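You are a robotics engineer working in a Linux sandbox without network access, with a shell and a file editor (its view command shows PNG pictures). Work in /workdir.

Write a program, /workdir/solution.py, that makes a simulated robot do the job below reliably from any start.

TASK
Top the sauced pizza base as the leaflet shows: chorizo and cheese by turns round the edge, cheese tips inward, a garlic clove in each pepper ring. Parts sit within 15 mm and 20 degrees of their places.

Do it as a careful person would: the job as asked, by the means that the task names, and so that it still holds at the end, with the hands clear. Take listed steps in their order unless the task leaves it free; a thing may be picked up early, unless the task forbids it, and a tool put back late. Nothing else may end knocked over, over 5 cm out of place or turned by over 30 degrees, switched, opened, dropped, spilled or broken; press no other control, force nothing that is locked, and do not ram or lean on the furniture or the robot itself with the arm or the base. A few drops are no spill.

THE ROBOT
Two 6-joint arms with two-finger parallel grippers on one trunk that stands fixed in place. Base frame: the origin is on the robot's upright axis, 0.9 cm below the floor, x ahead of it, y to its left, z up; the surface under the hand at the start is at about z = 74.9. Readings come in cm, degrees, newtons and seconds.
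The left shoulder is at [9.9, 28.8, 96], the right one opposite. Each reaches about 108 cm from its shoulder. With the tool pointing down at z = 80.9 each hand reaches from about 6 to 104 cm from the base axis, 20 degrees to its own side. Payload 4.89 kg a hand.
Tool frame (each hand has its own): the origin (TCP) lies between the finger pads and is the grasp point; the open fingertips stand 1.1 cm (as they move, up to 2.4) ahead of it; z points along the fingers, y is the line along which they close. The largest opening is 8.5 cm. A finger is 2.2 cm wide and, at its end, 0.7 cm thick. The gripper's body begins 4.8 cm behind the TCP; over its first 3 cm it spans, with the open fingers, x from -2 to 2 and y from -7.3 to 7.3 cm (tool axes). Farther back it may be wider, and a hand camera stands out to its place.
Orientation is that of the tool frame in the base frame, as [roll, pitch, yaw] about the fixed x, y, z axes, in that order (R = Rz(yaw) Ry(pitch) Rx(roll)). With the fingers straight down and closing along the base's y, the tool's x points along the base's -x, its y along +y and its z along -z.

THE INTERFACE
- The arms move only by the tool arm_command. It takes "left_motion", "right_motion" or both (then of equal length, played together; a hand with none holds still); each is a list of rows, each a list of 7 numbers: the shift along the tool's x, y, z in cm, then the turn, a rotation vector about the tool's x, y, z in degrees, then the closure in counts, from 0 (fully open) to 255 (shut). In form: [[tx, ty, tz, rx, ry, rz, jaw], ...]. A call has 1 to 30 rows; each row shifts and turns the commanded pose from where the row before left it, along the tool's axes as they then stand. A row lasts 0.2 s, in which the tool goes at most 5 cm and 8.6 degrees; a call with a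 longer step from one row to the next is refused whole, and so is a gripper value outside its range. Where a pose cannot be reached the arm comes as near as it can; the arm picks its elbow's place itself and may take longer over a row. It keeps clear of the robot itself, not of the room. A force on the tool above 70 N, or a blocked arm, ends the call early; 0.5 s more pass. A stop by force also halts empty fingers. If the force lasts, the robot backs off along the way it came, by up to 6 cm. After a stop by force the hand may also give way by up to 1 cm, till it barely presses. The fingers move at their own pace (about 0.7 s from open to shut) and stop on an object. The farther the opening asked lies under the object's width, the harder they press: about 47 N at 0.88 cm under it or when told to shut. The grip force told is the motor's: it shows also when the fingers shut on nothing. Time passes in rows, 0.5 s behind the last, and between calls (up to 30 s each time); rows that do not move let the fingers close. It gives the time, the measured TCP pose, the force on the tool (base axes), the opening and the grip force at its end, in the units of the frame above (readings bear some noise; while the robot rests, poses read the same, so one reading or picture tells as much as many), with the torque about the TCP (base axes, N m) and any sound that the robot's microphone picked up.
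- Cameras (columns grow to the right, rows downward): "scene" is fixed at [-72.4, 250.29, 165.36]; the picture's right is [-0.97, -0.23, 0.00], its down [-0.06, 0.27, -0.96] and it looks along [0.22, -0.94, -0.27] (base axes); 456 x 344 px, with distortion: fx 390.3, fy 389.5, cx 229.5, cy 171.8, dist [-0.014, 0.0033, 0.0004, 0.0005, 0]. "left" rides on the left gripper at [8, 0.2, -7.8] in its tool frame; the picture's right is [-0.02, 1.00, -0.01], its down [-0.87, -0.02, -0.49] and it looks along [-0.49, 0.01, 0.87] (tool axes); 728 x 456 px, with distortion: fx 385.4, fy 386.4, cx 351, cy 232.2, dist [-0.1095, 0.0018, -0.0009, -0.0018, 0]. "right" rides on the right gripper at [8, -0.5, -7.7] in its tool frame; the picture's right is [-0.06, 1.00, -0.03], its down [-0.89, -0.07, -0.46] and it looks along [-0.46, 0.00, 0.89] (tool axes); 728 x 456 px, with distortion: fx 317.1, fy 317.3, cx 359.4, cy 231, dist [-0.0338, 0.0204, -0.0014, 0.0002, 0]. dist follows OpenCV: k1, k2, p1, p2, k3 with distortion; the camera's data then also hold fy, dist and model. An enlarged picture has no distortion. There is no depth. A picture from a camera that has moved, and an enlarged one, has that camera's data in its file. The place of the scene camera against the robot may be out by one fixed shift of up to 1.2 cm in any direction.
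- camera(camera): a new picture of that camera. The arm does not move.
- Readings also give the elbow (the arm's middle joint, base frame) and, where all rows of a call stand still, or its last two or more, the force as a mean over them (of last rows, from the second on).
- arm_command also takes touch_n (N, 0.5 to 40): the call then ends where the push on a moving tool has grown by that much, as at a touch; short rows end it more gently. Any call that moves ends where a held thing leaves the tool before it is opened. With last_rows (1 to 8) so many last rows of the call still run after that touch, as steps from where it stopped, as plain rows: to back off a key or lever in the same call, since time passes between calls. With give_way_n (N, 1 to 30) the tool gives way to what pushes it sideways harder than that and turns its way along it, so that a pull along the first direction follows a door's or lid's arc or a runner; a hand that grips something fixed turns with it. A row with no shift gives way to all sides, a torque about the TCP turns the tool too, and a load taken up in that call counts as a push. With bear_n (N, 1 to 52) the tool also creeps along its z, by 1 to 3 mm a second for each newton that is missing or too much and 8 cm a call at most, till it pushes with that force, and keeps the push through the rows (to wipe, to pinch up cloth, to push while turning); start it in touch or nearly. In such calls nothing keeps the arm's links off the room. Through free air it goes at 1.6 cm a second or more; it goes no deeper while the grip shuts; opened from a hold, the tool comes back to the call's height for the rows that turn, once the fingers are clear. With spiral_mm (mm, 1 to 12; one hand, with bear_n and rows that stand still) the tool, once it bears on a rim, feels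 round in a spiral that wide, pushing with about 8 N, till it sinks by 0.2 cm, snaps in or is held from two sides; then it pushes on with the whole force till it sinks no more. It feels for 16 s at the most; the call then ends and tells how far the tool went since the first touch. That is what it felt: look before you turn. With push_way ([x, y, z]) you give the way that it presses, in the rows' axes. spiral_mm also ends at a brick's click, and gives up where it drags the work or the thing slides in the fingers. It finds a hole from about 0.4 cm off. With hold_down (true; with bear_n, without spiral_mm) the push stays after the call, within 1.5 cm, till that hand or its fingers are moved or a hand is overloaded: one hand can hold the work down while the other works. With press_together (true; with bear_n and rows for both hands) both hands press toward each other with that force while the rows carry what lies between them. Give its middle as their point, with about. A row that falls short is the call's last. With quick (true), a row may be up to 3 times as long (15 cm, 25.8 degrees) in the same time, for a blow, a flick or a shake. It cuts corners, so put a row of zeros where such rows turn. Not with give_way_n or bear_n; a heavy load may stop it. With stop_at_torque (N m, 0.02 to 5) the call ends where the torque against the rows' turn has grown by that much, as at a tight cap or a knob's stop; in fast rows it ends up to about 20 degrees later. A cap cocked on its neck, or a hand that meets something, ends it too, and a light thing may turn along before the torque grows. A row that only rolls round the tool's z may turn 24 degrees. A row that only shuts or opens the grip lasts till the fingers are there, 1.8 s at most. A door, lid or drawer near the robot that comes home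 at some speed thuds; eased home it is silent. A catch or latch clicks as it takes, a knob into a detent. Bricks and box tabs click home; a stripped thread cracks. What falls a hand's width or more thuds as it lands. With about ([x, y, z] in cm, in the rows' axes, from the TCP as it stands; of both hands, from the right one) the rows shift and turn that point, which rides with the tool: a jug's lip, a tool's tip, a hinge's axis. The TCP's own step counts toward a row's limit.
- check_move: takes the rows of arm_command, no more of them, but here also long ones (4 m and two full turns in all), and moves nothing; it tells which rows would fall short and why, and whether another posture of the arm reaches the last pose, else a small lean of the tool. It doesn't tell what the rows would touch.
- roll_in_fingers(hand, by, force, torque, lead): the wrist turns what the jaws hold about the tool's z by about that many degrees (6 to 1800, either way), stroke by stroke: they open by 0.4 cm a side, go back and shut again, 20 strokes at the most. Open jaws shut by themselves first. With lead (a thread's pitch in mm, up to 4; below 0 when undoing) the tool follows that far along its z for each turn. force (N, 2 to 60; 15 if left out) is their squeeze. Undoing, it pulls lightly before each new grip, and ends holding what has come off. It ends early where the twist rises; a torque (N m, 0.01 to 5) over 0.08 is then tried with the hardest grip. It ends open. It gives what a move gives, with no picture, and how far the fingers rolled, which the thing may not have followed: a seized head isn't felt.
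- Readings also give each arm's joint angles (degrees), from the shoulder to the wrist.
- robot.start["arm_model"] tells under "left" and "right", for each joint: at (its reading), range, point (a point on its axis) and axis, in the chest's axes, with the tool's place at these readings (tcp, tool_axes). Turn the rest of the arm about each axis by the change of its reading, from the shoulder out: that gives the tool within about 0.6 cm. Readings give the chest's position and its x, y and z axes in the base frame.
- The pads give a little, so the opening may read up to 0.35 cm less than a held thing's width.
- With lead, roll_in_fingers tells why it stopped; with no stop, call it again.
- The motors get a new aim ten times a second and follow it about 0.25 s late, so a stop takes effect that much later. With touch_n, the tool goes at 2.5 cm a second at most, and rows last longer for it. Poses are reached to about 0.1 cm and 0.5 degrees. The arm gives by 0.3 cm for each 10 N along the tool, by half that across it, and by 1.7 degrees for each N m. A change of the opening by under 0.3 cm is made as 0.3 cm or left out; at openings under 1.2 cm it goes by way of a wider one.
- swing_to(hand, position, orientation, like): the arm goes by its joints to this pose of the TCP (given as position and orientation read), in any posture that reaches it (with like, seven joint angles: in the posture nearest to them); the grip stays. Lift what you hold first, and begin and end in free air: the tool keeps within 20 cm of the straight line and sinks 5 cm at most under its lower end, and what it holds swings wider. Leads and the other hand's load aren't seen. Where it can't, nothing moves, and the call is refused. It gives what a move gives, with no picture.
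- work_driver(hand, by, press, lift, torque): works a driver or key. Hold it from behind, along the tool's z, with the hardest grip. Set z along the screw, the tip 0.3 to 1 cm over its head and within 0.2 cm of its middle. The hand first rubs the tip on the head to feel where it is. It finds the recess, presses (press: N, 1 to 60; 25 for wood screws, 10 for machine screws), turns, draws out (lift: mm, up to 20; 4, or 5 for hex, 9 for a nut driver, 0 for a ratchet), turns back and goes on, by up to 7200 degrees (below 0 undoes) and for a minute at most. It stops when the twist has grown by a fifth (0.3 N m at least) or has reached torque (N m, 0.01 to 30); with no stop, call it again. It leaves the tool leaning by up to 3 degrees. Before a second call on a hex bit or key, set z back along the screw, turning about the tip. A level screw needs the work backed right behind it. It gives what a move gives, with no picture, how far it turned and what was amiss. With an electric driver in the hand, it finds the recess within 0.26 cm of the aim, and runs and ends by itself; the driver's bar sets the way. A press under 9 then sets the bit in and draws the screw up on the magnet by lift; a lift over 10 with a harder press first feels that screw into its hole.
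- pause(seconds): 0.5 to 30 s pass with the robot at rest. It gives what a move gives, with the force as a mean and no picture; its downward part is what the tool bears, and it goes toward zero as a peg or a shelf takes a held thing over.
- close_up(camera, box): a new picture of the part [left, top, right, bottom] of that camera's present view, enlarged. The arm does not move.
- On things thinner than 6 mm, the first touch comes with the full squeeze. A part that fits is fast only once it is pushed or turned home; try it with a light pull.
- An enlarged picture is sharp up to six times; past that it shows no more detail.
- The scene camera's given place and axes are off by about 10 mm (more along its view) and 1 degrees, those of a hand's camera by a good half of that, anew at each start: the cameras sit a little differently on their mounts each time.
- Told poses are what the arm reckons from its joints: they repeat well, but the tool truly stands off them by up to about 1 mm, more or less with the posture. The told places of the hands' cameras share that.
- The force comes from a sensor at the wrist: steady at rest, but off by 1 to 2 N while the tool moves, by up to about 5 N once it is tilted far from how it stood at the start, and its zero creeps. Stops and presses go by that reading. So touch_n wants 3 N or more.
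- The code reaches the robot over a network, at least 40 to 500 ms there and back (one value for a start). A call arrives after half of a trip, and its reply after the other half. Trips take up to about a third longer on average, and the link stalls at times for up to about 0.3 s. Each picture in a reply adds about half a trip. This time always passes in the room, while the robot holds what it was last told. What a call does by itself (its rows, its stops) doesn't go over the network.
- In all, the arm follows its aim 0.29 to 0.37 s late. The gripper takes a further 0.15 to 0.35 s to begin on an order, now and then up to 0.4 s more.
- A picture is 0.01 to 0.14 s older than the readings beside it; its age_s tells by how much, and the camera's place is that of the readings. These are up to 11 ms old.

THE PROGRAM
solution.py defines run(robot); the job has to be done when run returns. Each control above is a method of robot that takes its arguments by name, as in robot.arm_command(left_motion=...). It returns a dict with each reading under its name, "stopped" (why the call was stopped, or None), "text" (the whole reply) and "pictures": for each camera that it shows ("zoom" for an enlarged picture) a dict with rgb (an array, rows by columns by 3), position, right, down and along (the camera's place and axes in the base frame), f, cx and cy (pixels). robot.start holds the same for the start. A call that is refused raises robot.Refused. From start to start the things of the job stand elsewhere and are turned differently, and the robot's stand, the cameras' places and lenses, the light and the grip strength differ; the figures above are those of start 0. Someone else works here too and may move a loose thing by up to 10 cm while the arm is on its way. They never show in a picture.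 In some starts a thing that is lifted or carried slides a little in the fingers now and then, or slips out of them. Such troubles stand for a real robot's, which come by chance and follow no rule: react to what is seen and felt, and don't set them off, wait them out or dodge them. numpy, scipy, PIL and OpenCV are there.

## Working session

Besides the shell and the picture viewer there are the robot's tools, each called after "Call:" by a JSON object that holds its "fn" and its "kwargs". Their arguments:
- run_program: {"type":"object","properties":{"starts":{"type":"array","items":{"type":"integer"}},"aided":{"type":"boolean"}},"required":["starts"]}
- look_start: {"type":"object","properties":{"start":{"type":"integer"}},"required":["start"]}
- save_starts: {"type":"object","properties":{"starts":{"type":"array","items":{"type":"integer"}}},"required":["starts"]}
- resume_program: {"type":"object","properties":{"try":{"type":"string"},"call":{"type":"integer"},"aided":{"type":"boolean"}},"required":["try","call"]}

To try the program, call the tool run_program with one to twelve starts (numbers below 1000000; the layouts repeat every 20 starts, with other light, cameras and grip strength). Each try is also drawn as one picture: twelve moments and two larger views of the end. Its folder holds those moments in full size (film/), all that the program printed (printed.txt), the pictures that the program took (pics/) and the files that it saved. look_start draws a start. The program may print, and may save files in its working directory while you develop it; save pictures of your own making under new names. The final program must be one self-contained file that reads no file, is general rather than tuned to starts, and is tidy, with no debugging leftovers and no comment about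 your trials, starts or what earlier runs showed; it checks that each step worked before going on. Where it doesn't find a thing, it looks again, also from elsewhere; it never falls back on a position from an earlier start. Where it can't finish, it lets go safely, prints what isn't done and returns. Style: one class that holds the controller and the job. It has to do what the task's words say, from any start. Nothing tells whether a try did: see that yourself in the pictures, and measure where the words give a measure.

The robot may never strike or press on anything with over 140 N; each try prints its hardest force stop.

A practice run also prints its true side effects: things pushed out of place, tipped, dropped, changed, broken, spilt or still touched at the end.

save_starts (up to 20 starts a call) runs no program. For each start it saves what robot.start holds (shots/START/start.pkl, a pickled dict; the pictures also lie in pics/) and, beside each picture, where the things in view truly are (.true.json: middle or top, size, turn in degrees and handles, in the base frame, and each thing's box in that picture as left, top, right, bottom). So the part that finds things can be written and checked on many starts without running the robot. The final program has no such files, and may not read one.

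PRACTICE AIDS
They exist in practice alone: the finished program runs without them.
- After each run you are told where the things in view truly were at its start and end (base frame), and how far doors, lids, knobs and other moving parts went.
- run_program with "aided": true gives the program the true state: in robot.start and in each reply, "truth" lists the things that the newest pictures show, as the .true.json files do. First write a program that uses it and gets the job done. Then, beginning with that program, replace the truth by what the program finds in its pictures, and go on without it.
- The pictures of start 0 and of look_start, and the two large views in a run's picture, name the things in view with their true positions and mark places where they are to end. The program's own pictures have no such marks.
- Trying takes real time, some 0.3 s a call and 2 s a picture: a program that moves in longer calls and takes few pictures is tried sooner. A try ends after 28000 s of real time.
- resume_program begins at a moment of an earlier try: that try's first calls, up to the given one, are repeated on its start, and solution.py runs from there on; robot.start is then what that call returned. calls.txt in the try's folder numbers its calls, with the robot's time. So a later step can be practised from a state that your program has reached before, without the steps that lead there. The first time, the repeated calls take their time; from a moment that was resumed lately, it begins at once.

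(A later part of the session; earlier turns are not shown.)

```bash
cd /workdir/dev; cat p1_geo.py
```

```text
"""Top a sauced pizza base as its leaflet shows.

Lengths are in cm, angles in degrees and forces in newtons, all in the robot's base frame.
The toppings' shapes are given for a sauce disc of radius SAUCE_RADIUS and scale with it.
"""
from functools import lru_cache, partial
from itertools import combinations, product
from types import SimpleNamespace

import cv2
import numpy as np
from scipy.ndimage import gaussian_filter, gaussian_filter1d
from scipy.optimize import least_squares
from scipy.spatial import ConvexHull
from scipy.spatial.transform import Rotation

SIDE = {"left": 1, "right": -1}
UP = np.array([0.0, 0.0, 1.0])
COMPASS = np.array([(np.cos(angle), np.sin(angle), 0.0) for angle in np.arange(8) * np.pi / 4])
FINGERS_DOWN = np.diag([-1.0, 1.0, -1.0])
WORK_AREA = (24.0, -72.0, 122.0, 72.0)
RELIEF_DENSITY = 8
NOMINAL_TABLE = 74.9
WIDE_OPEN = 8.5
FREE_SIGHT = np.array([-np.sin(0.3), 0.0, np.cos(0.3)])
JOINT_SHELL = 7.0 * Rotation.create_group("I").apply([0.6, 0.0, 0.8])

SAUCE_RADIUS = 13.0
SAUCE_HEIGHT = 1.27
PAN_RADIUS = 15.0
CRUST_HEIGHT = 1.5
PAN_PROFILE = ((13.2, SAUCE_HEIGHT), (14.0, SAUCE_HEIGHT + CRUST_HEIGHT), (14.5, 3.35), (PAN_RADIUS, 3.35))
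BOARD_HEIGHT = 1.2
# The leaflet, in units of its width: (right, up the sheet) from the middle of its lower edge.
LEAFLET_SLOPE = 60.0
LEAFLET_LENGTH = 0.73
LEAFLET_DISCS = np.array([(-0.36, 0.46), (-0.12, 0.46), (0.12, 0.46), (0.36, 0.46),
                          (-0.36, 0.151), (-0.12, 0.146), (0.12, 0.174), (0.36, 0.164)])
LEAFLET_DISC_SIZES = np.array([(0.095, 0.078)] * 7 + [(0.095, 0.095)])
LEAFLET_ICONS = np.array([(-0.041, 0.612), (0.199, 0.612), (0.439, 0.612), (-0.281, 0.302), (-0.041, 0.302)])
INNER_CIRCLE, OUTER_CIRCLE = 4.67, 10.4

RINGS = ("green ring", "yellow ring")
THICKNESS = {"chorizo": 0.8, "cheese": 0.9, "garlic": 1.2, "green ring": 0.9, "yellow ring": 0.9}
# How much narrower than the topping the fingers are set. Rings, which a grip from outside
# would snap, are held by spreading the fingers inside them.
SQUEEZE = {"chorizo": 0.2, "cheese": 0.15, "garlic": 0.17, "green ring": -0.35, "yellow ring": -0.35}
# Laying these a little toward the middle leaves room for the fingers at the cheese's ends.
INSET = {"chorizo": 0.0, "cheese": 0.3, "garlic": 0.25, "green ring": 0.25, "yellow ring": 0.25}
SYMMETRY = {"chorizo": 15, "cheese": 360, "garlic": 360, "green ring": 90, "yellow ring": 90}
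PLACE_TOLERANCE, TURN_TOLERANCE = 0.7, 15.0
SEEN, SURE = 0.24, 0.3
HOVER = 4.5
PAD_WIDTH, PAD_THICKNESS = 2.2, 0.725

# Ways to hold a topping: (closing direction, x of the pads' middle, cost) in its own frame.
RING_GRIPS = [(angle, 0.0, 0) for angle in (45.0, 135.0)] + [(angle, 0.0, 6) for angle in (9.0, 81.0, 99.0, 171.0)]
GRIPS = {"chorizo": [(angle, 0.0, 0) for angle in np.arange(0.0, 180.0, 15.0)],
         "cheese": [(0.0, 0.0, 0), (90.0, 1.1, 70), (75.0, 1.4, 70), (105.0, 1.4, 70)],
         "garlic": [(90.0, -0.1, 0), (75.0, -0.1, 20), (105.0, -0.1, 20), (0.0, 0.0, 50)],
         "green ring": RING_GRIPS, "yellow ring": RING_GRIPS}
# Free room beside the closed fingers, and what it costs to have no more than that.
ROOM_COSTS = ((1.3, 0), (0.9, 2), (0.65, 5), (0.45, 11), (0.3, 24), (0.15, 50))
REGRASP_COST = 35
MOST_ROLLS = 6


# Camera places for the left hand; the right hand's are mirrored.
SWEEP = ((36, 40, 10, 0), (58, 42, 9, 0), (79, 44, 15, 3), (68, 24, 30, 14), (58, 16, 10, 0), (36, 12, 10, 0))
SWEEP_SHIFTS = ((0, 0, 0), (4, -6, -3), (-4, 7, -6))
CALIBRATION_VIEWS = (((-24, 4, 29), -30), ((-2, 22, 30), 60), ((-6, -18, 32), -110),
                     ((-12, 20, 30), -120), ((-14, -16, 30), 50), ((3, 4, 25), -20))


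# ---------------------------------------------------------------- geometry

def unit(vectors):
    return vectors / np.linalg.norm(vectors, axis=-1, keepdims=True)


def heading(angle):
    """Level unit vectors at these angles from the x axis."""
    angle = np.radians(angle)
    return np.stack([np.cos(angle), np.sin(angle), np.zeros_like(angle)], axis=-1)


def bearing(vector):
    return np.degrees(np.arctan2(vector[..., 1], vector[..., 0]))


def wrap(angle, period=360.0):
    return (angle + period / 2) % period - period / 2


def turn(rotation_vector):
    return Rotation.from_rotvec(rotation_vector, degrees=True).as_matrix()


def swing(start, end):
    """Rotation vector of the shortest turn from one direction to another."""
    axis = np.cross(start, end)
    sine = np.linalg.norm(axis)
    return axis / max(sine, 1e-12) * np.degrees(np.arctan2(sine, np.dot(start, end)))


def tilt(axes):
    """How far a frame's z axis is off the vertical."""
    return np.degrees(np.arccos(min(abs(axes[2, 2]), 1.0)))


def apart(first, second):
    """Distance as seen from above."""
    return np.linalg.norm(np.asarray(first)[..., :2] - np.asarray(second)[..., :2], axis=-1)


def level_grid(area, z, density):
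    """Points of a level plane; rows run along y and columns along x."""
    x, y = np.meshgrid(area[0] + np.arange(round((area[2] - area[0]) * density)) / density,
                       area[1] + np.arange(round((area[3] - area[1]) * density)) / density)
    return np.dstack([x, y, np.full_like(x, z)]).astype(np.float32)


def height_at(relief, points):
    """The heights that a map of the work area gives under these points."""
    cells = np.round((points[..., :2] - WORK_AREA[:2]) * RELIEF_DENSITY).astype(int)
    cells = np.clip(cells, 0, np.array(relief.shape[::-1]) - 1)
    return relief[cells[..., 1], cells[..., 0]]


def climb(score, starts, spread, rounds=10, count=40, shrink=0.8):
    """Raise score(rows of parameters) from each start by a narrowing random search.

    Returns the results and their scores, the best first.
    """
    noise = np.random.default_rng(0)
    best = np.array(starts, float, ndmin=2)
    rows, size = np.arange(len(best))[:, None], best.shape[1]
    blend = best
    for step in range(rounds):
        trials = blend[:, None] + noise.normal(size=(len(best), count, size)) * spread * shrink ** step
        trials[:, 0], trials[:, 1] = best, blend
        scores = score(trials.reshape(-1, size)).reshape(len(best), count)
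        leaders = trials[rows, np.argsort(-scores, axis=1)[:, :count // 8]]
        best, blend = leaders[:, 0], leaders.mean(axis=1)
    order = np.argsort(-scores.max(axis=1))
    return best[order], scores.max(axis=1)[order]


def closure(gap):
    return float(255 * (1 - np.clip(gap / WIDE_OPEN, 0, 1)))


def fingertip(gap):
    """How far the fingertips stand ahead of the TCP; their links swing on an arc."""
    return np.sqrt(5.75 ** 2 - (gap / 2 - 0.57) ** 2) - 3.3


def finger_boxes(gap):
    """Pads, finger links and knuckles as boxes (low corner, high corner) in the tool frame."""
    tip, boxes = fingertip(gap), []
    for side in (-1, 1):
        for half_width, inner, outer, top, bottom in ((PAD_WIDTH / 2, 0.0, PAD_THICKNESS, 3.9, 0.0),
                                                      (1.4, 0.7, 1.5, 3.9, 1.8),
                                                      (2.0, 0.0, 3.1, 8.0, 3.7)):
            low, high = sorted((side * (gap / 2 + inner), side * (gap / 2 + outer)))
            boxes.append(((-half_width, low, tip - top), (half_width, high, tip - bottom)))
    return boxes


def box_points(low, high, spacing):
    """Points all over the faces of a box."""
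    lines = [np.linspace(a, b, int(np.ceil((b - a) / spacing)) + 1) for a, b in zip(low, high)]
    points = np.stack(np.meshgrid(*lines), axis=-1).reshape(-1, 3)
    return points[(np.isclose(points, low) | np.isclose(points, high)).any(axis=1)]


@lru_cache(maxsize=256)
def hand_points(gap, margin):
    """The hand's outside in the tool frame, widened sideways by the margin."""
    body = [((-4.2, -6.6, -9.5), (4.2, 6.6, -6.0)), ((-4.5, -4.5, -20.0), (4.5, 4.5, -7.0)),
            ((4.0, -3.5, -13.0), (12.0, 3.5, -6.0))]
    wider = np.array([margin, margin, 0.0])
    boxes = zip(finger_boxes(gap) + body, [0.3, 0.7, 1.0] * 2 + [2.0] * 3)
    return np.vstack([box_points(low - wider, high + wider, spacing) for (low, high), spacing in boxes])


def tool_axes(yaw, lean=(0.0, 0.0, 0.0)):
    """The tool turned about the vertical and then leant by a level rotation vector."""
    return turn(lean) @ turn(UP * yaw) @ FINGERS_DOWN


def above(pose):
    """The pose from which the hand comes down to this one, square to its closing direction."""
    position, axes = pose
    return position + HOVER * unit(UP - axes[2, 1] * axes[:, 1]), axes


# ---------------------------------------------------------------- cameras

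def make_view(pictures, camera, hand, fingers):
    """A picture with its camera; `told` keeps the camera's place before calibration."""
    picture = pictures[camera]
    eye = np.array(picture["position"], float)
    axes = np.array([picture["right"], picture["down"], picture["along"]], float)
    return SimpleNamespace(
        camera=camera, hand=hand, eye=eye, axes=axes, told=(eye, axes),
        rgb=np.ascontiguousarray(picture["rgb"], np.float32),
        focal=np.array([picture["f"], picture.get("fy", picture["f"])]),
        centre=np.array([picture["cx"], picture["cy"]]),
        dist=np.array(picture.get("dist", np.zeros(5)), float),
        fingers=fingers, clear=np.ones(picture["rgb"].shape[:2], np.uint8))


def remounted(view, error):
    """The view with the shift and turn of the camera on its mount taken into account."""
    eye, axes = view.told
    return SimpleNamespace(**{**vars(view), "eye": eye + error[:3] @ axes,
                              "axes": turn(error[3:]) @ axes})


def project(view, points):
    local = (points - view.eye) @ view.axes.T
    flat = np.clip(local[..., :2] / np.maximum(local[..., 2:], 1e-3), -1.5, 1.5)
    x, y = flat[..., 0], flat[..., 1]
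    k1, k2, p1, p2, k3 = view.dist
    square = x * x + y * y
    capped = np.minimum(square, 2.5)
    radial = 1 + capped * (k1 + capped * (k2 + capped * k3))
    bent = np.stack([x * radial + 2 * p1 * x * y + p2 * (square + 2 * x * x),
                     y * radial + 2 * p2 * x * y + p1 * (square + 2 * y * y)], axis=-1)
    return bent * view.focal + view.centre


def cast(eye, directions, z):
    """Where rays from the eye meet the level z."""
    return eye + directions * (z - eye[2]) / directions[..., 2:]


def sample(view, points):
    """The colours seen at a grid of points, and whether each point is in clear view."""
    pixels = project(view, points).astype(np.float32)
    colours = cv2.remap(view.rgb, pixels, None, cv2.INTER_LINEAR,
                        borderMode=cv2.BORDER_REPLICATE)
    ahead = unit(points - view.eye) @ view.axes[2] > 0.58
    return colours, (cv2.remap(view.clear, pixels, None, cv2.INTER_NEAREST) > 0) & ahead


def hide(view, corners, margin):
    """Mark the part of the view that a convex body with these corners covers."""
    corners = np.asarray(corners, float)
    shares = np.linspace(0, 0.5, 4)[:, None, None, None]
    points = (corners[:, None] * shares + corners[None] * (1 - shares)).reshape(-1, 3)
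    points = points[(points - view.eye) @ view.axes[2] > 0.5]
    if len(points) > 2:
        hull = cv2.convexHull(project(view, points).astype(np.int32))
        cv2.fillConvexPoly(view.clear, hull, 0)
        cv2.polylines(view.clear, [hull], True, 0, int(2 * np.radians(margin) * view.focal[0]) + 1)


def log_colour(colours):
    """Differences of this depend little on the light and on the camera's colour cast."""
    return np.log(colours + np.float32(15))
```

```bash
cd /workdir/dev; sed -n 1,420p p2_vision.py
```

```text
# ---------------------------------------------------------------- the pizza base

def spot_sauce(views, z):
    """Rough centre and radius of the large red disc, or None."""
    grid = level_grid(WORK_AREA, z, 2)
    red, seen = np.zeros((2, *grid.shape[:2]), np.float32)
    for view in views:
        colours, clear = sample(view, grid)
        colours = log_colour(colours)
        red += clear & (colours[..., 0] - colours[..., 1] > 0.55)
        seen += clear
    share = red / np.maximum(seen, 1)
    reach = np.hypot(*np.mgrid[-32:33, -32:33]) / 2
    best = (0.3, None)
    for radius in np.arange(10.5, 14.6, 0.5):
        disc, rim = reach < radius, (reach >= radius) & (reach < radius + 1.5)
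        match = cv2.filter2D(share, -1, disc / disc.sum() - rim / rim.sum())
        band = disc & (reach > radius - 1.5)
        match += cv2.filter2D(share, -1, band / band.sum() - rim / rim.sum())
        _, peak, _, (column, row) = cv2.minMaxLoc(match / 2)
        if peak > best[0]:
            best = (peak, (grid[row, column].astype(float), radius))
    return best[1]


def sauce_edge(view, centre, radius, span):
    """Where sauce meets crust, sought within `span` of the given circle.

    Returns rays to it in the camera's axes, and how many rays there should have been.
    """
    outward = heading(np.arange(0.0, 360.0, 3.0))
    points = centre + outward[:, None] * (radius + np.arange(-span, span, 0.02))[:, None]
    colours, clear = sample(view, points)
    redness = log_colour(colours) @ np.float32([1, -1, 0])
    rise = gaussian_filter1d(-redness if span > 1 else colours[..., 1], 4, axis=1, order=1)
    sight = unit(centre + outward * radius - view.eye)
    in_sight = clear.all(axis=1) & ((sight * outward).sum(axis=1) > -0.3) & (sight[:, 2] < -0.55)
    found = in_sight & (redness[:, :8].mean(axis=1) - redness[:, -8:].mean(axis=1) > 0.12)
    return (points[found, rise[found].argmax(axis=1)] - view.eye) @ view.axes.T, in_sight.sum()


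def sauce_in_place(view, centre, radius, span):
    """False where the view shows that the sauce's edge is not within `span` of this circle."""
    edge, expected = sauce_edge(view, centre, radius, span)
    return expected < 12 or len(edge) > 0.6 * expected


def calibrate(views, centre, radius, table=None):
    """Fit the sauce's circle and both cameras' mounting errors to its edge in all views."""
    mount = {"left": slice(4, 10), "right": slice(10, 16)}

    def misfit(guess, edges):
        parts = [0.05 * guess[4:]]
        if table is not None:
            parts.append(np.full(40, guess[2] - table - SAUCE_HEIGHT * guess[3] / SAUCE_RADIUS))
        for view, edge in zip(views, edges):
            view = remounted(view, guess[mount[view.hand]])
            parts.append(apart(cast(view.eye, edge @ view.axes, guess[2]), guess) - guess[3])
        return np.concatenate(parts)

    found = np.r_[centre, radius, np.zeros(12)]
    for span in (1.8, 0.6, 0.4):
        edges = [sauce_edge(remounted(view, found[mount[view.hand]]), found[:3], found[3], span)[0]
                 for view in views]
        found = least_squares(misfit, found, args=(edges,), loss="soft_l1", f_scale=0.04).x
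    return found[:3], found[3], {hand: found[mount[hand]] for hand in SIDE}


def centre_sauce(views, centre, radius):
    """Refine the centre of a sauce disc whose height and radius are known."""
    for span in (1.8, 0.6, 0.4):
        edge = np.vstack([cast(view.eye, sauce_edge(view, centre, radius, span)[0] @ view.axes, centre[2])
                          for view in views])
        if len(edge) < 40:
            return None
        fit = least_squares(lambda guess: apart(edge, guess) - radius, centre[:2], loss="soft_l1", f_scale=0.04)
        centre = np.r_[fit.x, centre[2]]
    return centre


# Points all round the crust, half a degree apart, in units of the sauce's radius.
CRUST_BAND = heading(np.arange(0.0, 360.0, 0.5)) * np.linspace(1.02, 1.15, 66)[:, None, None]


def crust_waves(colours, clear):
    """How far the crust's wavy ridge strays outward, from the colours at CRUST_BAND."""
    band = gaussian_filter(log_colour(colours).mean(axis=2), 2, mode=("nearest", "wrap"))
    smooth = gaussian_filter1d(band, 16, axis=1, mode="wrap")
    slope = np.gradient(smooth, axis=0)[14:48]
    stray = -((band - smooth)[14:48] * slope).sum(axis=0) / ((slope ** 2).sum(axis=0) + 1e-6)
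    usable = gaussian_filter1d(clear.all(axis=0) * 1.0, 12, mode="wrap") > 0.95
    return np.clip(stray, -2, 2) * usable


def crust_turn(seen, drawn, about):
    """The turn within 68 degrees of `about` that lays the drawn crust on the one seen."""
    turns = np.round(about) + np.arange(-68.0, 68.5, 0.5)
    match = np.array([seen @ np.roll(drawn, round(2 * angle)) for angle in turns])
    match /= np.linalg.norm(seen) * np.linalg.norm(drawn) + 1e-9
    return turns[match.argmax()] if match.max() > 0.35 else about


# ---------------------------------------------------------------- the leaflet

def on_leaflet(leaflet, spots):
    """Base-frame points of spots on the sheet; a leaflet is (x, y, z, yaw, width)."""
    away, right = heading(leaflet[..., 3]), heading(leaflet[..., 3] - 90)
    slope = np.radians(LEAFLET_SLOPE)
    upward = away * np.cos(slope) + UP * np.sin(slope)
    spots = np.asarray(spots, float)
    return leaflet[..., :3] + leaflet[..., 4:] * (spots[..., :1] * right + spots[..., 1:] * upward)


def leaflet_corners(leaflet):
    """Corners of the wedge that the sheet and its prop take up."""
    sheet = on_leaflet(leaflet, list(product((-0.505, 0.505), (0.0, LEAFLET_LENGTH))))
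    return np.vstack([sheet, sheet * (1, 1, 0) + UP * leaflet[2]])


def find_leaflet(views, table):
    """The leaflet's pose from its eight red discs on white paper, or None."""
    around = heading(np.arange(0.0, 360.0, 45.0))[:, :2]
    redness = [cv2.GaussianBlur(log_colour(view.rgb) @ np.float32([1, -1, 0]), (0, 0), 1.5)
               for view in views]

    def contrast(trials, inside, outside):
        leaflets = np.insert(trials, 2, table, axis=1).astype(np.float32)
        spokes = LEAFLET_DISC_SIZES[:, None] * around
        spots = [(LEAFLET_DISCS[:, None] + spokes * share).reshape(-1, 2) for share in (inside, outside)]
        points = on_leaflet(leaflets[:, None, None], spots)
        total, seen = np.zeros((2, len(trials), len(spots[0])))
        for view, red in zip(views, redness):
            pixels = project(view, points).astype(np.float32).reshape(len(trials), -1, 2)
            value = cv2.remap(red, pixels, None, cv2.INTER_LINEAR).reshape(len(trials), 2, -1)
            clear = cv2.remap(view.clear, pixels, None, cv2.INTER_NEAREST).reshape(value.shape).all(axis=1)
            total += clear * np.tanh(3 * (value[:, 0] - value[:, 1]))
            seen += clear
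        return (total / np.maximum(seen, 2)).mean(axis=1)

    grid = np.array(list(product(range(68, 112, 2), range(-26, 27, 2), (-12, -4, 4, 12), (38, 43))), float)
    rough = np.concatenate([contrast(part, 0.6, 1.27) for part in np.array_split(grid, 10)])
    starts, _ = climb(lambda trials: contrast(trials, 0.7, 1.25), grid[np.argsort(-rough)[:8]], (1, 1, 3, 2))
    found, scores = climb(lambda trials: contrast(trials, 0.95, 1.07), starts[:2], (0.4, 0.4, 1.2, 0.8), 16)
    return np.insert(found[0], 2, table) if scores[0] > 0.2 else None


def read_order(view, leaflet):
    """The kinds of topping in the order of the leaflet's steps, told by their icons' colours."""
    patch = np.stack(np.meshgrid(*[np.linspace(-0.034, 0.034, 35)] * 2), axis=-1)
    icons = [log_colour(sample(view, on_leaflet(leaflet, icon + patch))[0]) for icon in LEAFLET_ICONS]
    middle = np.s_[12:23, 12:23]
    tests = {"chorizo": lambda icon: -np.median(icon[middle][..., 1]),
             "green ring": lambda icon: np.percentile(icon @ (-1, 1, 0), 90) - np.median(icon[middle] @ (-1, 1, 0)),
             "yellow ring": lambda icon: np.percentile(icon @ (1, 0, -1), 90) - np.median(icon[middle] @ (1, 0, -1)),
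             "cheese": lambda icon: np.median(icon[middle] @ (1, 0, -1)) - np.percentile(icon @ (1, 0, -1), 20),
             "garlic": lambda icon: 0}
    order = [None] * len(icons)
    for kind, test in tests.items():
        step = max((step for step, taken in enumerate(order) if not taken), key=lambda step: test(icons[step]))
        order[step] = kind
    return order


def read_pattern(view, leaflet):
    """The places that the picture from above shows, and the waves of its crust.

    A place's angle counts from the top of the picture, and so does its yaw.
    """
    def drawn(points):
        spots = LEAFLET_DISCS[-1] + (points[..., 1::-1] * (-1, 1)) * LEAFLET_DISC_SIZES[-1]
        return sample(view, on_leaflet(leaflet, spots))

    outward = heading(np.arange(0.0, 360.0, 3.0))[:, :2]
    spokes = outward[:, None] * np.linspace(0.85, 1.15, 120)[:, None]
    redness = gaussian_filter1d(log_colour(drawn(spokes)[0]) @ (1, -1, 0), 1.5, axis=1)
    red = redness > (np.percentile(redness[:, :50], 70) + np.percentile(redness[:, 75:], 70)) / 2
    edge = spokes[np.arange(len(red)), red.shape[1] - 1 - red[:, ::-1].argmax(axis=1)]

    def stretch(oval):
        return np.array([(oval[2], oval[4]), (oval[4], oval[3])])

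    oval = least_squares(lambda oval: np.linalg.norm((edge - oval[:2]) @ np.linalg.inv(stretch(oval)), axis=1) - 1,
                         (0, 0, 1, 1, 0), loss="soft_l1", f_scale=0.003).x

    def colour(radius, angle, loop):
        points = (radius * heading(angle)[:2] + loop) / SAUCE_RADIUS
        return log_colour(drawn(points[None] @ stretch(oval) + oval[:2])[0][0])

    places = []
    inner, outer = np.arange(0.0, 360.0, 90.0), np.arange(0.0, 360.0, 30.0)
    green = [np.percentile(colour(INNER_CIRCLE, angle, ring_outline(0.18)[:, :2]) @ (-1, 1, 0), 70) for angle in inner]
    for angle, is_green in zip(inner, green > np.median(green)):
        places += [(RINGS[0 if is_green else 1], INNER_CIRCLE, angle), ("garlic", INNER_CIRCLE, angle)]
    pale = [np.median(colour(OUTER_CIRCLE, angle, 0.5 * outward)[:, 1]) for angle in outer]
    for angle, is_pale in zip(outer, pale > np.median(pale)):
        places.append(("cheese" if is_pale else "chorizo", OUTER_CIRCLE, angle))
    places = [SimpleNamespace(kind=kind, radius=radius, angle=angle, piece=None) for kind, radius, angle in places]
    return places, crust_waves(*drawn(CRUST_BAND[..., :2] @ stretch(oval) + oval[:2]))


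# ---------------------------------------------------------------- the table from above

def overhead(view, area, z, density):
    """The view laid on a level plane: window in the area's grid, log colours, weights."""
    grid = level_grid(area, z, density)
    foot, reach = view.eye[:2] - area[:2], view.eye[2] - z
    (left, top), (right, bottom) = (
        np.clip((foot + sign * reach) * density + (0, 0), low, np.array(grid.shape[1::-1]) - 8 + low).astype(int)
        for sign, low in ((-1, 0), (1, 8)))
    window = np.s_[top:bottom, left:right]
    colours, clear = sample(view, grid[window])
    steepness = -unit(grid[window] - view.eye)[..., 2]
    weight = cv2.erode(clear.astype(np.uint8), np.ones((7, 7))) * np.clip(steepness - 0.72, 0, 0.2) / 0.2
    return window, log_colour(colours), weight.astype(np.float32)


def mosaic(views, z, density):
    """One log-colour picture of the work area from above, and where it shows anything."""
    layers = [overhead(view, WORK_AREA, z, density) for view in views]
    shape = level_grid(WORK_AREA, z, density).shape
    for _ in range(4):
        total, weights = np.zeros(shape, np.float32), np.full(shape[:2], 1e-6, np.float32)
        for window, colours, weight in layers:
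            total[window] += colours * weight[..., None]
            weights[window] += weight
        picture = total / weights[..., None]
        for window, colours, weight in layers:
            if weight.any():
                colours -= np.median((colours - picture[window])[weight > 0][::7], axis=0)
    return picture, weights > 0.05


def rectangle_corners(rectangles):
    """Corners of rectangles given as (x, y, length, width, yaw)."""
    rectangles = np.asarray(rectangles, float)[..., None, :]
    along, across = heading(rectangles[..., 4])[..., :2], heading(rectangles[..., 4] + 90)[..., :2]
    shares = np.array([(0.5, 0.5), (-0.5, 0.5), (-0.5, -0.5), (0.5, -0.5)]) * rectangles[..., 2:4]
    return rectangles[..., :2] + shares[..., :1] * along + shares[..., 1:] * across


def find_boards(views, table, pizza):
    """The wooden boards' corners; wood is warmer in colour than the table."""
    density = 5
    picture, seen = mosaic(views, table + BOARD_HEIGHT, density)
    warmth = cv2.GaussianBlur(picture @ np.float32([1, 0, -1]), (0, 0), 1.0)
    seen &= apart(level_grid(WORK_AREA, table, density), pizza.centre) > PAN_RADIUS * pizza.scale
    seen = seen.astype(np.uint8)

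    def contrast(trials, offset):
        corners = rectangle_corners(trials)
        sides = np.roll(corners, -1, axis=1) - corners
        points = corners[:, :, None] + sides[:, :, None] * np.linspace(0.05, 0.95, 12)[:, None]
        outward = unit(sides[..., ::-1] * (1, -1))[:, :, None]
        cells = [((points + sign * offset * outward - WORK_AREA[:2]) * density)
                 .reshape(len(trials), -1, 2).astype(np.float32) for sign in (-1, 1)]
        inside, outside = (cv2.remap(warmth, cell, None, cv2.INTER_LINEAR) for cell in cells)
        known = np.prod([cv2.remap(seen, cell, None, cv2.INTER_NEAREST) for cell in cells], axis=0)
        by_side = np.sort((known * np.tanh(6 * (inside - outside))).reshape(len(trials), 4, -1).mean(axis=2))
        return by_side @ (0.25, 0.45, 0.15, 0.15) * (trials[:, 2:4].min(axis=1) > 15)

    grid = np.array(list(product(range(40, 100, 2), range(-58, 59, 2), [28], [23], range(-90, 90, 12))), float)
    rough = contrast(grid, 2.0)
    boards = []
    for _ in range(2):
        starts, _ = climb(lambda trials: contrast(trials, 1.0), grid[np.argsort(-rough)[:10]], (1, 1, 2, 2, 4))
        found, scores = climb(lambda trials: contrast(trials, 0.25), starts[:3], (0.4, 0.4, 0.8, 0.8, 1.5), 16)
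        if scores[0] < 0.25:
            break
        boards.append(rectangle_corners(found[0]))
        rough[apart(grid, found[0]) < 20] = -1
    return boards


# ---------------------------------------------------------------- the toppings

def ring_outline(inset):
    angles = np.arange(0.0, 360.0, 10.0)
    return heading(angles) * (2.5 - inset + 0.2 * abs(np.sin(np.radians(2 * angles))))[:, None]


def silhouette(points, side=UP):
    """The loop of the points that outline a convex body seen from that side, counter-clockwise."""
    return points[ConvexHull(points @ turn(swing(UP, side))[:, :2]).vertices]


# A clove is a row of ovals along its x axis: (x, y of the oval's middle, half width, half height).
CLOVE_OVALS = ((-1.28, 0.21, 0.21, 0.12), (-1.07, 0.14, 0.47, 0.38), (-0.59, 0.01, 0.68, 0.56),
               (-0.1, -0.02, 0.74, 0.58), (0.38, 0.01, 0.64, 0.49), (0.9, 0.14, 0.38, 0.31), (1.3, 0.29, 0.05, 0.02))
CLOVE = np.array([(x, y + width * cosine, height * sine) for x, y, width, height in CLOVE_OVALS
                  for cosine, sine, _ in heading(np.arange(0.0, 360.0, 22.5))])
OUTLINE = {
    "chorizo": 1.83 * heading(np.arange(0.0, 360.0, 10.0)),
    "cheese": np.array([(-1.95, 0.5, 0), (-1.95, -0.5, 0), (1.68, -1.49, 0), (1.68, 1.49, 0)]),
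    "garlic": silhouette(CLOVE),
    "green ring": ring_outline(0.0),
    "yellow ring": ring_outline(0.0),
}
RING_HOLE = ring_outline(0.37)[::-1]
CHEESE_WITH_RIND = np.array([(-1.95, 0.5, 0), (-1.95, -0.5, 0), (1.95, -1.55, 0), (1.95, 1.55, 0)])
LOOPS = {kind: [outline] + [RING_HOLE] * (kind in RINGS) for kind, outline in OUTLINE.items()}
BODY = {kind: np.vstack([outline + side * UP * THICKNESS[kind] for side in (-0.5, 0.5)])
        for kind, outline in {**OUTLINE, "cheese": CHEESE_WITH_RIND}.items()}
BODY["garlic"] = CLOVE
EDGE_HEIGHT = {kind: thickness / 2 * (kind != "garlic") for kind, thickness in THICKNESS.items()}
ALL_SIDES = np.array([heading(137.5 * index) * np.sqrt(1 - height ** 2) + UP * height
                      for index, height in enumerate(np.linspace(-0.997, 0.997, 300))], np.float32)

# Weights of the log colours under which a topping stands out: (on table or board, on sauce).
CONTRAST = {
    "chorizo": ((1, -1.3, 0.3), (-1, 0, 0)),
    "cheese": ((0, 1, 0), (0, 1, 0)),
    "garlic": ((0, 0.5, 0.5), (0, 0.5, 0.5)),
    "green ring": ((-1, 1.5, -0.5), (-1, 1, 0)),
    "yellow ring": ((0.7, 0.7, -1), (0, 1, 0)),
}
# Ranges of the log colours against the table's: red over green, green over blue, green.
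HUES = {
    "chorizo": ((0.1, 1.4), (-0.6, 0.9), (-2.5, 0.4)),
    "cheese": ((-0.2, 0.16), (-0.2, 0.4), (-0.6, 1.5)),
    "garlic": ((-0.2, 0.16), (-0.25, 0.3), (-0.6, 1.5)),
    "green ring": ((-0.8, -0.02), (0.15, 2.5), (-1.8, 0.6)),
    "yellow ring": ((-0.02, 0.5), (0.3, 2.5), (-1.0, 1.0)),
}
YAW_STEPS = {"chorizo": (0,), "cheese": range(0, 360, 20), "garlic": range(0, 360, 30),
             "green ring": (0, 30, 60), "yellow ring": (0, 30, 60)}
YAW_STARTS = {"chorizo": (0,), "cheese": (0, 120, 240), "garlic": range(0, 360, 60),
              "green ring": (0, 45), "yellow ring": (0, 45)}


def stencil(kind, yaw, scale, density):
    """The topping's top face as a filter kernel, divided by the length of its outline."""
    fine, half = 4, int(3.2 * density)
    size = 2 * half + 1
    loops = [loop @ turn(UP * yaw)[:2].T * scale * density * fine + (size * fine - 1) / 2 for loop in LOOPS[kind]]
    face = cv2.fillPoly(np.zeros((size * fine,) * 2, np.float32),
                        [np.round(loop).astype(np.int32) for loop in loops], 1.0)
    length = sum(cv2.arcLength(loop.astype(np.float32), True) for loop in loops) / fine
    return cv2.resize(face, (size, size), interpolation=cv2.INTER_AREA) / length


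def bulge(channel):
    """Summed over a region, this tells how much of its outline runs along a falling edge."""
    channel = cv2.GaussianBlur(channel, (0, 0), 0.7)
    along_y, along_x = np.gradient(channel)
    strength = np.hypot(along_x, along_y) + 0.03
    return -np.gradient(along_x / strength, axis=1) - np.gradient(along_y / strength, axis=0)


def spot_toppings(views, area, table, pizza):
    """Rough poses of whatever looks like a topping in the area, the likeliest first."""
    density, heights = 7, table + np.array([0.75, 1.35, 2.0])
    grid = level_grid(area, table, density)
    radius = apart(grid, pizza.centre) / pizza.scale
    on_sauce, on_rim = radius < SAUCE_RADIUS + 1, abs(radius - PAN_RADIUS + 0.8) < 1.5
    fused = np.zeros((len(heights), len(CONTRAST) + 1, *radius.shape), np.float32)
    for view in views:
        window, colours, weight = overhead(view, area, heights[1], density)
        layers = [weight * np.where(on_sauce[window], bulge(colours @ np.float32(red)),
                                    bulge(colours @ np.float32(plain))) for plain, red in CONTRAST.values()]
        foot = (view.eye[:2] - grid[window][0, 0, :2]) * density
        for level, z in zip(fused, heights):
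            shrink = (view.eye[2] - z) / (view.eye[2] - heights[1])
            warp = np.column_stack([np.eye(2) * shrink, foot * (1 - shrink)])
            for total, layer in zip(level, layers + [weight]):
                total[window] += cv2.warpAffine(layer, warp, weight.shape[::-1])
    spotted = []
    for index, kind in enumerate(CONTRAST):
        options = list(product(range(len(heights)), YAW_STEPS[kind]))
        means = fused[:, index] / (fused[:, -1] + 0.05)
        best, choice = np.zeros(radius.shape, np.float32), np.zeros(radius.shape, np.uint8)
        for number, (level, yaw) in enumerate(options):
            match = cv2.filter2D(means[level], -1, stencil(kind, yaw, pizza.scale, density))
            choice[match > best] = number
            best = np.maximum(best, match)
        peaks = (best == cv2.dilate(best, np.ones((15, 15)))) & (best > 0.25) & ~on_rim
        for row, column in np.argwhere(peaks):
            level, yaw = options[choice[row, column]]
            centre = np.r_[grid[row, column, :2], heights[level] - (0.1 if kind == "garlic" else 0.35)]
            spotted.append(SimpleNamespace(kind=kind, centre=centre, axes=turn(UP * yaw), score=best[row, column]))
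    return sorted(spotted, key=lambda piece: -piece.score)


def rim_points(loop, count):
    """Evenly spaced points along a closed outline, and its direction at each."""
    sides = np.roll(loop, -1, axis=0) - loop
    lengths = np.linalg.norm(sides, axis=1)
    ends = np.cumsum(lengths)
    marks = (np.arange(count) + 0.5) * ends[-1] / count
    index = np.searchsorted(ends, marks)
    return loop[index] + sides[index] * (1 - (ends[index] - marks) / lengths[index])[:, None], unit(sides[index])


@lru_cache(maxsize=None)
def rim_table(kind):
    if kind == "garlic":
        return np.float32([rim_points(silhouette(CLOVE, side), 32) for side in ALL_SIDES]).swapaxes(0, 1)
    return np.float32(np.hstack([rim_points(loop, 32) for loop in LOOPS[kind]]))[:, None]


def rims(kind, scale, axes, toward_eye):
    """For toppings with these axes: points along the edges that show, their direction, and the way outward.

    The edges are a clove's silhouette, about its middle, and otherwise those of the top face, about that.
    """
    if kind == "garlic":
        facing = np.float32(unit(toward_eye))
        local = rim_table(kind)[:, (np.einsum("pi,pij->pj", facing, axes) @ ALL_SIDES.T).argmax(axis=1)]
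    else:
        facing, local = axes[:, :, 2], rim_table(kind)
    points, tangents = local @ axes.transpose(0, 2, 1)
    return points * np.float32(scale), tangents, np.cross(tangents, facing[:, None])


def edge_maps(view, centre, blur):
    """Slopes of the log colours on a level patch round the centre, as heights of steps."""
    density, reach = min(1.6 / blur, 36), 5.0
    area = np.r_[centre[:2] - reach, centre[:2] + reach]
    colours, clear = sample(view, level_grid(area, centre[2], density))
    colours = cv2.GaussianBlur(log_colour(colours), (0, 0), blur * density)
```

```bash
cd /workdir/dev; sed -n 420,700p p2_vision.py
```

```text
    colours = cv2.GaussianBlur(log_colour(colours), (0, 0), blur * density)
    pixel = np.linalg.norm(view.eye - centre) / view.focal[0]
    slopes = np.stack(np.gradient(colours, axis=(1, 0)), axis=2) * clear[..., None, None]
    slopes[[0, -1]] = slopes[:, [0, -1]] = 0
    return SimpleNamespace(slopes=(slopes * 2.5 * np.hypot(blur, pixel) * density).astype(np.float32),
                           eye=view.eye, z=centre[2], origin=area[:2], density=density)


@lru_cache(maxsize=None)
def line_filters():
    """For each direction, a filter for sharp steps and one for thin lines; both ignore soft shading."""
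    y, x = np.mgrid[-9:10, -9:10]
    filters = []
    for (cosine, sine, _), power in product(heading(np.arange(DIRECTIONS) * 180 / DIRECTIONS), (0, 1)):
        across, along = x * cosine + y * sine, y * cosine - x * sine
        sharp, soft = (np.exp(-(across / width) ** 2 / 2 - (along / Q['t']) ** 2 / 2) for width in (Q['s'], 2*Q['s']))
        kernel = across ** power * (sharp / (sharp * across ** (2 * power)).sum() - soft / (soft * across ** (2 * power)).sum())
        filters.append(np.float32(kernel / np.linalg.norm(kernel)) * (1 if power else Q['even']))
    return filters


def line_maps(view, centre, blurs):
    """For each blur, how surely a sharp edge runs in each direction on a level patch round the centre."""
    density, reach = 36, 3.0
    area = np.r_[centre[:2] - reach, centre[:2] + reach]
    colours, clear = sample(view, level_grid(area, centre[2], density))
    grey = log_colour(colours) @ np.float32([0.1, 0.6, 0.3])
    energy = np.array([cv2.filter2D(grey, -1, kernel) ** 2 for kernel in line_filters()])
    energy = energy[::2] + energy[1::2]
    peak = cv2.dilate(energy.max(axis=0), cv2.getStructuringElement(cv2.MORPH_ELLIPSE, (Q['nms'],)*2))
    lines = clear * (energy / (peak + Q['eps'] * np.median(energy) + 1e-6)) ** Q['pow']
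    return [SimpleNamespace(lines=np.array([cv2.GaussianBlur(line, (0, 0), blur * density) for line in lines]),
                            eye=view.eye, z=centre[2], origin=area[:2], density=density) for blur in blurs]


def clove_support(kind, scale, maps, contrast, poses):
    axes = pose_axes(poses).astype(np.float32)
    support = 0
    for patch in maps:
        toward_eye = patch.eye - poses[:, :3]
        rim, tangents, _ = rims("garlic", scale, axes, toward_eye)
        sight = rim - np.float32(toward_eye[:, None])
        direction = np.round(bearing(np.cross(sight, tangents)) * DIRECTIONS / 180).astype(int) % DIRECTIONS
        spots = patch.eye[:2] + sight[..., :2] * ((patch.z - patch.eye[2]) / sight[..., 2:])
        cells = np.clip((spots - patch.origin) * patch.density + 0.5, 0, patch.lines.shape[1] - 1).astype(int)
        support = support + patch.lines[direction, cells[..., 1], cells[..., 0]].mean(axis=1)
    return support / len(maps)


DIRECTIONS = 16
Q = dict(s=1.0, t=3.6, even=1.0, nms=7, eps=3.0, pow=1.0, fine=0.025)


def pose_axes(poses):
    """Axes of toppings whose poses are (x, y, z of the edges' middle, yaw, tilt about x, tilt about y, roll)."""
    return turn(poses[:, [4, 5, 3]] * (1, 1, 0)) @ Rotation.from_euler("xz", poses[:, [6, 3]], degrees=True).as_matrix()


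def edge_support(kind, scale, maps, contrast, poses):
    """For each pose, the share of the topping's visible edges that the pictures bear out."""
    axes = pose_axes(poses).astype(np.float32)
    support = 0
    for patch in maps:
        toward_eye = patch.eye - poses[:, :3]
        rim, tangents, normals = rims(kind, scale, axes, toward_eye)
        sight = rim - np.float32(toward_eye[:, None])
        across = unit(np.cross(sight, tangents)[..., :2] + np.float32(1e-6))

        def response(offsets):
            spots = patch.eye[:2] + offsets[..., :2] * ((patch.z - patch.eye[2]) / offsets[..., 2:])
            cells = np.clip((spots - patch.origin) * patch.density + 0.5, 0, len(patch.slopes) - 1).astype(int)
            slopes = patch.slopes[cells[..., 1], cells[..., 0]]
            over = slopes[..., 0, :] * across[..., :1] + slopes[..., 1, :] * across[..., 1:]
            step = np.einsum("...c,...c", over, over)
            stray = np.maximum(np.einsum("...dc,...dc", slopes, slopes) - step, 0)
            return np.sqrt(step) / (np.sqrt(step + 16 * stray) + 0.2), over

        upper, over = response(sight)
        edges = upper * (0.65 - 0.35 * np.tanh(12 * (over @ np.float32(contrast))))
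        if kind != "garlic":
            lower, _ = response(sight - axes[:, None, :, 2] * np.float32(THICKNESS[kind] * scale))
            facing = np.clip(-8 * np.einsum("...c,...c", unit(sight), normals) - 0.4, 0, 1)
            share = 0.7 if kind == "chorizo" else 0.3
            edges += facing * (share * lower + (1 - share) * (upper if kind == "cheese" else edges) - edges)
        support = support + edges.mean(axis=1)
    return support / len(maps)


def likeness(piece, views, scale):
    """A factor for a piece's score: 0 unless it has its kind's hue and stands out on all sides.

    It also makes up for the share of the edges that is hidden.
    """
    kind, hues, steps, shown = piece.kind, [], [], []
    middle = piece.centre + piece.axes[:, 2] * EDGE_HEIGHT[kind] * scale
    for view in views:
        (rim,), _, (outward,) = rims(kind, scale, piece.axes[None], (view.eye - middle)[None])
        face = rim - 0.17 * outward if kind in RINGS else 0.55 * rim
        crossings = rim + outward * np.linspace(-0.25, 0.625, 8)[:, None, None]
        colours, clear = sample(view, middle + np.vstack([[face, rim], crossings]))
        shown.append(clear[1].mean())
        if shown[-1] > 0.15:
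            colours = log_colour(colours[:, clear[1]]) - view.grey
            hues.append(np.median(colours[0], axis=0))
            steps.append(np.percentile(np.ptp(colours[2:], axis=0).max(axis=1), 15))
    if not hues:
        return 0.0
    red, green, blue = np.mean(hues, axis=0)
    slack = 0.15 if views[0].camera == "zoom" else 0.0
    for hue, (low, high) in zip((red - green, green - blue, green), HUES[kind]):
        if not low - slack < hue < high + slack:
            return 0.0
    return np.mean(steps) / (np.mean(steps) + 0.07) / max(np.mean(shown), 0.5)


def fit_topping(guess, views, pizza, ground, search):
    """Refine a topping's pose against its edges in the views.

    The search is "quick", "thorough", or "level", which keeps the height and the tilt.
    How far a clove has rolled off its proper face is given apart from its axes.
    """
    kind, scale, clove = guess.kind, pizza.scale, guess.kind == "garlic"
    rise = EDGE_HEIGHT[kind] * scale
    top = guess.centre + guess.axes[:, 2] * rise
    levels = height_at(ground, guess.centre + 0.8 * COMPASS) + THICKNESS[kind] * scale / 2 + rise
    contrast = CONTRAST[kind][int(apart(top, pizza.centre) < SAUCE_RADIUS * scale)]
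    if clove and search != "quick":
        support, maps = clove_support, list(zip(*[line_maps(view, top, (0.14, 0.06, Q['fine'])) for view in views]))
    else:
        support, maps = edge_support, [[edge_maps(view, top, blur) for view in views]
                                       for blur in ((0.1,) if search == "quick" else (0.14, 0.07, 0.03))]
    spread = np.r_[0.2, 0.2, 0.3, 10, (4, 4, 12) if clove else (9, 9, 0)]
    slant = swing(UP, guess.axes[:, 2])
    yaw = bearing(turn(-slant) @ guess.axes[:, 0])
    if search == "level":
        spread *= (1, 1, 0, 1, 0, 0, 1)
        stances = [(top + shift, slant) for shift in [0, *(0.45 * COMPASS[::2])]]
    else:
        stances = [(top, slant), (np.r_[top[:2], levels.max()], np.zeros(3))]

    def plausible(patches, poses):
        return (support(kind, scale, patches, contrast, poses)
                - 0.0008 * np.minimum(np.hypot(poses[:, 4], poses[:, 5]), 40 if clove else 10)
                - 0.0008 * np.minimum(abs(wrap(poses[:, 6])), 30)
                - 0.3 * np.maximum(levels.min() - 0.2 - poses[:, 2], 0))

    def settle(poses):
        for patches, keep, share in zip(maps, (None, 8, 4), (1, 0.6, 0.25)):
            distinct = [pose for index, pose in enumerate(poses)
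                        if not any((abs(pose - other) <= spread * 0.6).all() for other in poses[:index])]
            poses, scores = climb(partial(plausible, patches), distinct[:keep], spread * share, 12, shrink=0.87)
        return scores[0], poses[0]

    results = [settle([np.r_[place, yaw + extra, lean[:2], roll]
                       for (place, lean), extra in product(stances, YAW_STARTS[kind])])
               for roll in ((0, 90, 180, 270) if clove else (0,))]
    if search == "thorough" and not clove:
        first = results[0][1]
        results.append(settle([
            np.r_[first[:2] + shift * np.cross(axis, UP)[:2], levels.min() + angle / 60,
                  first[3] + extra, angle * axis[:2], 0]
            for angle, axis, shift, extra in product((24, 44), COMPASS, (-0.2, 0.2), YAW_STARTS[kind])]))
    score, pose = max(results, key=lambda result: result[0])
    level = levels[abs(levels - pose[2]).argmin()]
    if np.hypot(*pose[4:6]) < (15 if clove else 9) and abs(pose[2] - level) < 0.33:
        pose[[2, 4, 5]] = level, 0, 0
    axes, unrolled = pose_axes(np.array([pose, np.r_[pose[:6], 0]]))
    piece = SimpleNamespace(kind=kind, centre=pose[:3] - axes[:, 2] * rise, axes=axes, roll=wrap(pose[6]))
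    piece.raw, piece.all = score, results
    piece.score, piece.axes = score * likeness(piece, views, scale), unrolled
    return piece


def body_points(piece, scale):
    return piece.centre + scale * BODY[piece.kind] @ piece.axes.T


def matches(piece, model, tolerance):
    """Whether a topping lies where and as the model does."""
    relative = model.axes.T @ piece.axes
    angles = (tilt(relative), abs(wrap(bearing(relative[:, 0]), SYMMETRY[piece.kind])))
    return np.linalg.norm(piece.centre - model.centre) < tolerance and max(angles) < TURN_TOLERANCE


def overlap(first, second, scale):
    """Whether two toppings claim the same room; a clove has room inside a ring."""
    distance, kinds = apart(first.centre, second.centre) / scale, {first.kind, second.kind}
    if "garlic" in kinds and kinds & set(RINGS):
        return False
    return distance < (1.2 if kinds == {"garlic"} else 2.0)


def find_toppings(views, pizza, ground, known):
    """The toppings that the views show besides the known ones, the most certain first."""
    fitted = []
    for guess in spot_toppings(views, WORK_AREA, ground.min(), pizza):
        nearest = sorted((view for view in views if sample(view, (guess.centre + COMPASS)[None])[1].mean() > 0.6),
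                         key=lambda view: np.linalg.norm(view.eye - guess.centre))[:3]
        if nearest and guess.score * likeness(guess, nearest, pizza.scale) > 0.16:
            piece = fit_topping(guess, nearest, pizza, ground, "quick")
            piece.score *= min(1.0, 0.45 + guess.score)
            if piece.score > 0.15:
                fitted.append(piece)
    found = []
    for piece in sorted(fitted, key=lambda piece: -piece.score - 0.3 * (piece.kind in RINGS)):
        if not any(overlap(piece, other, pizza.scale) for other in known + found):
            found.append(piece)
    return found


def pad_section(lean, depth):
    """Where a leant pad's level section begins and ends, this far over its low corner and counted from that."""
    slope = np.tan(np.radians(abs(lean)))
    return -depth * slope, min(PAD_WIDTH * np.cos(np.radians(lean)), depth / max(slope, 1e-6))


@lru_cache(maxsize=None)
def grasps(kind, scale):
    """Tool poses that hold a topping, in its own frame, the cheapest first.

    A grasp's width is the gap at which the fingers first touch the topping.
    """
    outline = scale * rim_points(silhouette(BODY[kind] * (1, 1, 0)), 400)[0]
    thickness, found = THICKNESS[kind] * scale, []
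    for (angle, anchor, cost), twin, slide, lean, height in product(
            GRIPS[kind], (0, 180), (0.0,) if kind in RINGS else (0.0, -0.5, 0.5),
            (0, -15, 15, -30, 30, -45, 45), (0.18, 0.42)):
        closing, along = heading(angle + twin), heading(angle + twin + 90)
        middle = anchor * scale * along[0] + slide
        first, last = pad_section(lean, thickness - height if kind in RINGS else 0.4)
        if kind in RINGS:
            span = (np.sqrt((2.2 * scale) ** 2 - (last - first) ** 2 / 4) - PAD_THICKNESS) * np.array([-1, 1])
        else:
            span = outline[abs(outline @ along - middle) < PAD_WIDTH / 2] @ closing
        width = np.ptp(span)
        axes = turn(closing * lean) @ np.column_stack([along, closing, -UP])
        low_side = -1 if axes[2, 0] > 0 else 1
        low_corner = (along * (middle + low_side * (first + last) / 2) + closing * (span.min() + width / 2)
                      + UP * (height - thickness / 2))
        found.append(SimpleNamespace(
            position=low_corner - axes @ (low_side * PAD_WIDTH / 2, 0, fingertip(width - SQUEEZE[kind])),
            axes=axes, width=width, inside=kind in RINGS,
            cost=cost + (lean / 10) ** 2 + (20 * abs(slide) + 100 * (height - 0.18)) * (1 + abs(lean) / 15)))
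    return sorted(found, key=lambda grasp: grasp.cost)


def loose_gap(grasp, room):
    """The gap that leaves this much room between the fingers and the topping."""
    return max(grasp.width - 1.4, 0.3) if grasp.inside else min(grasp.width + room, WIDE_OPEN)
```

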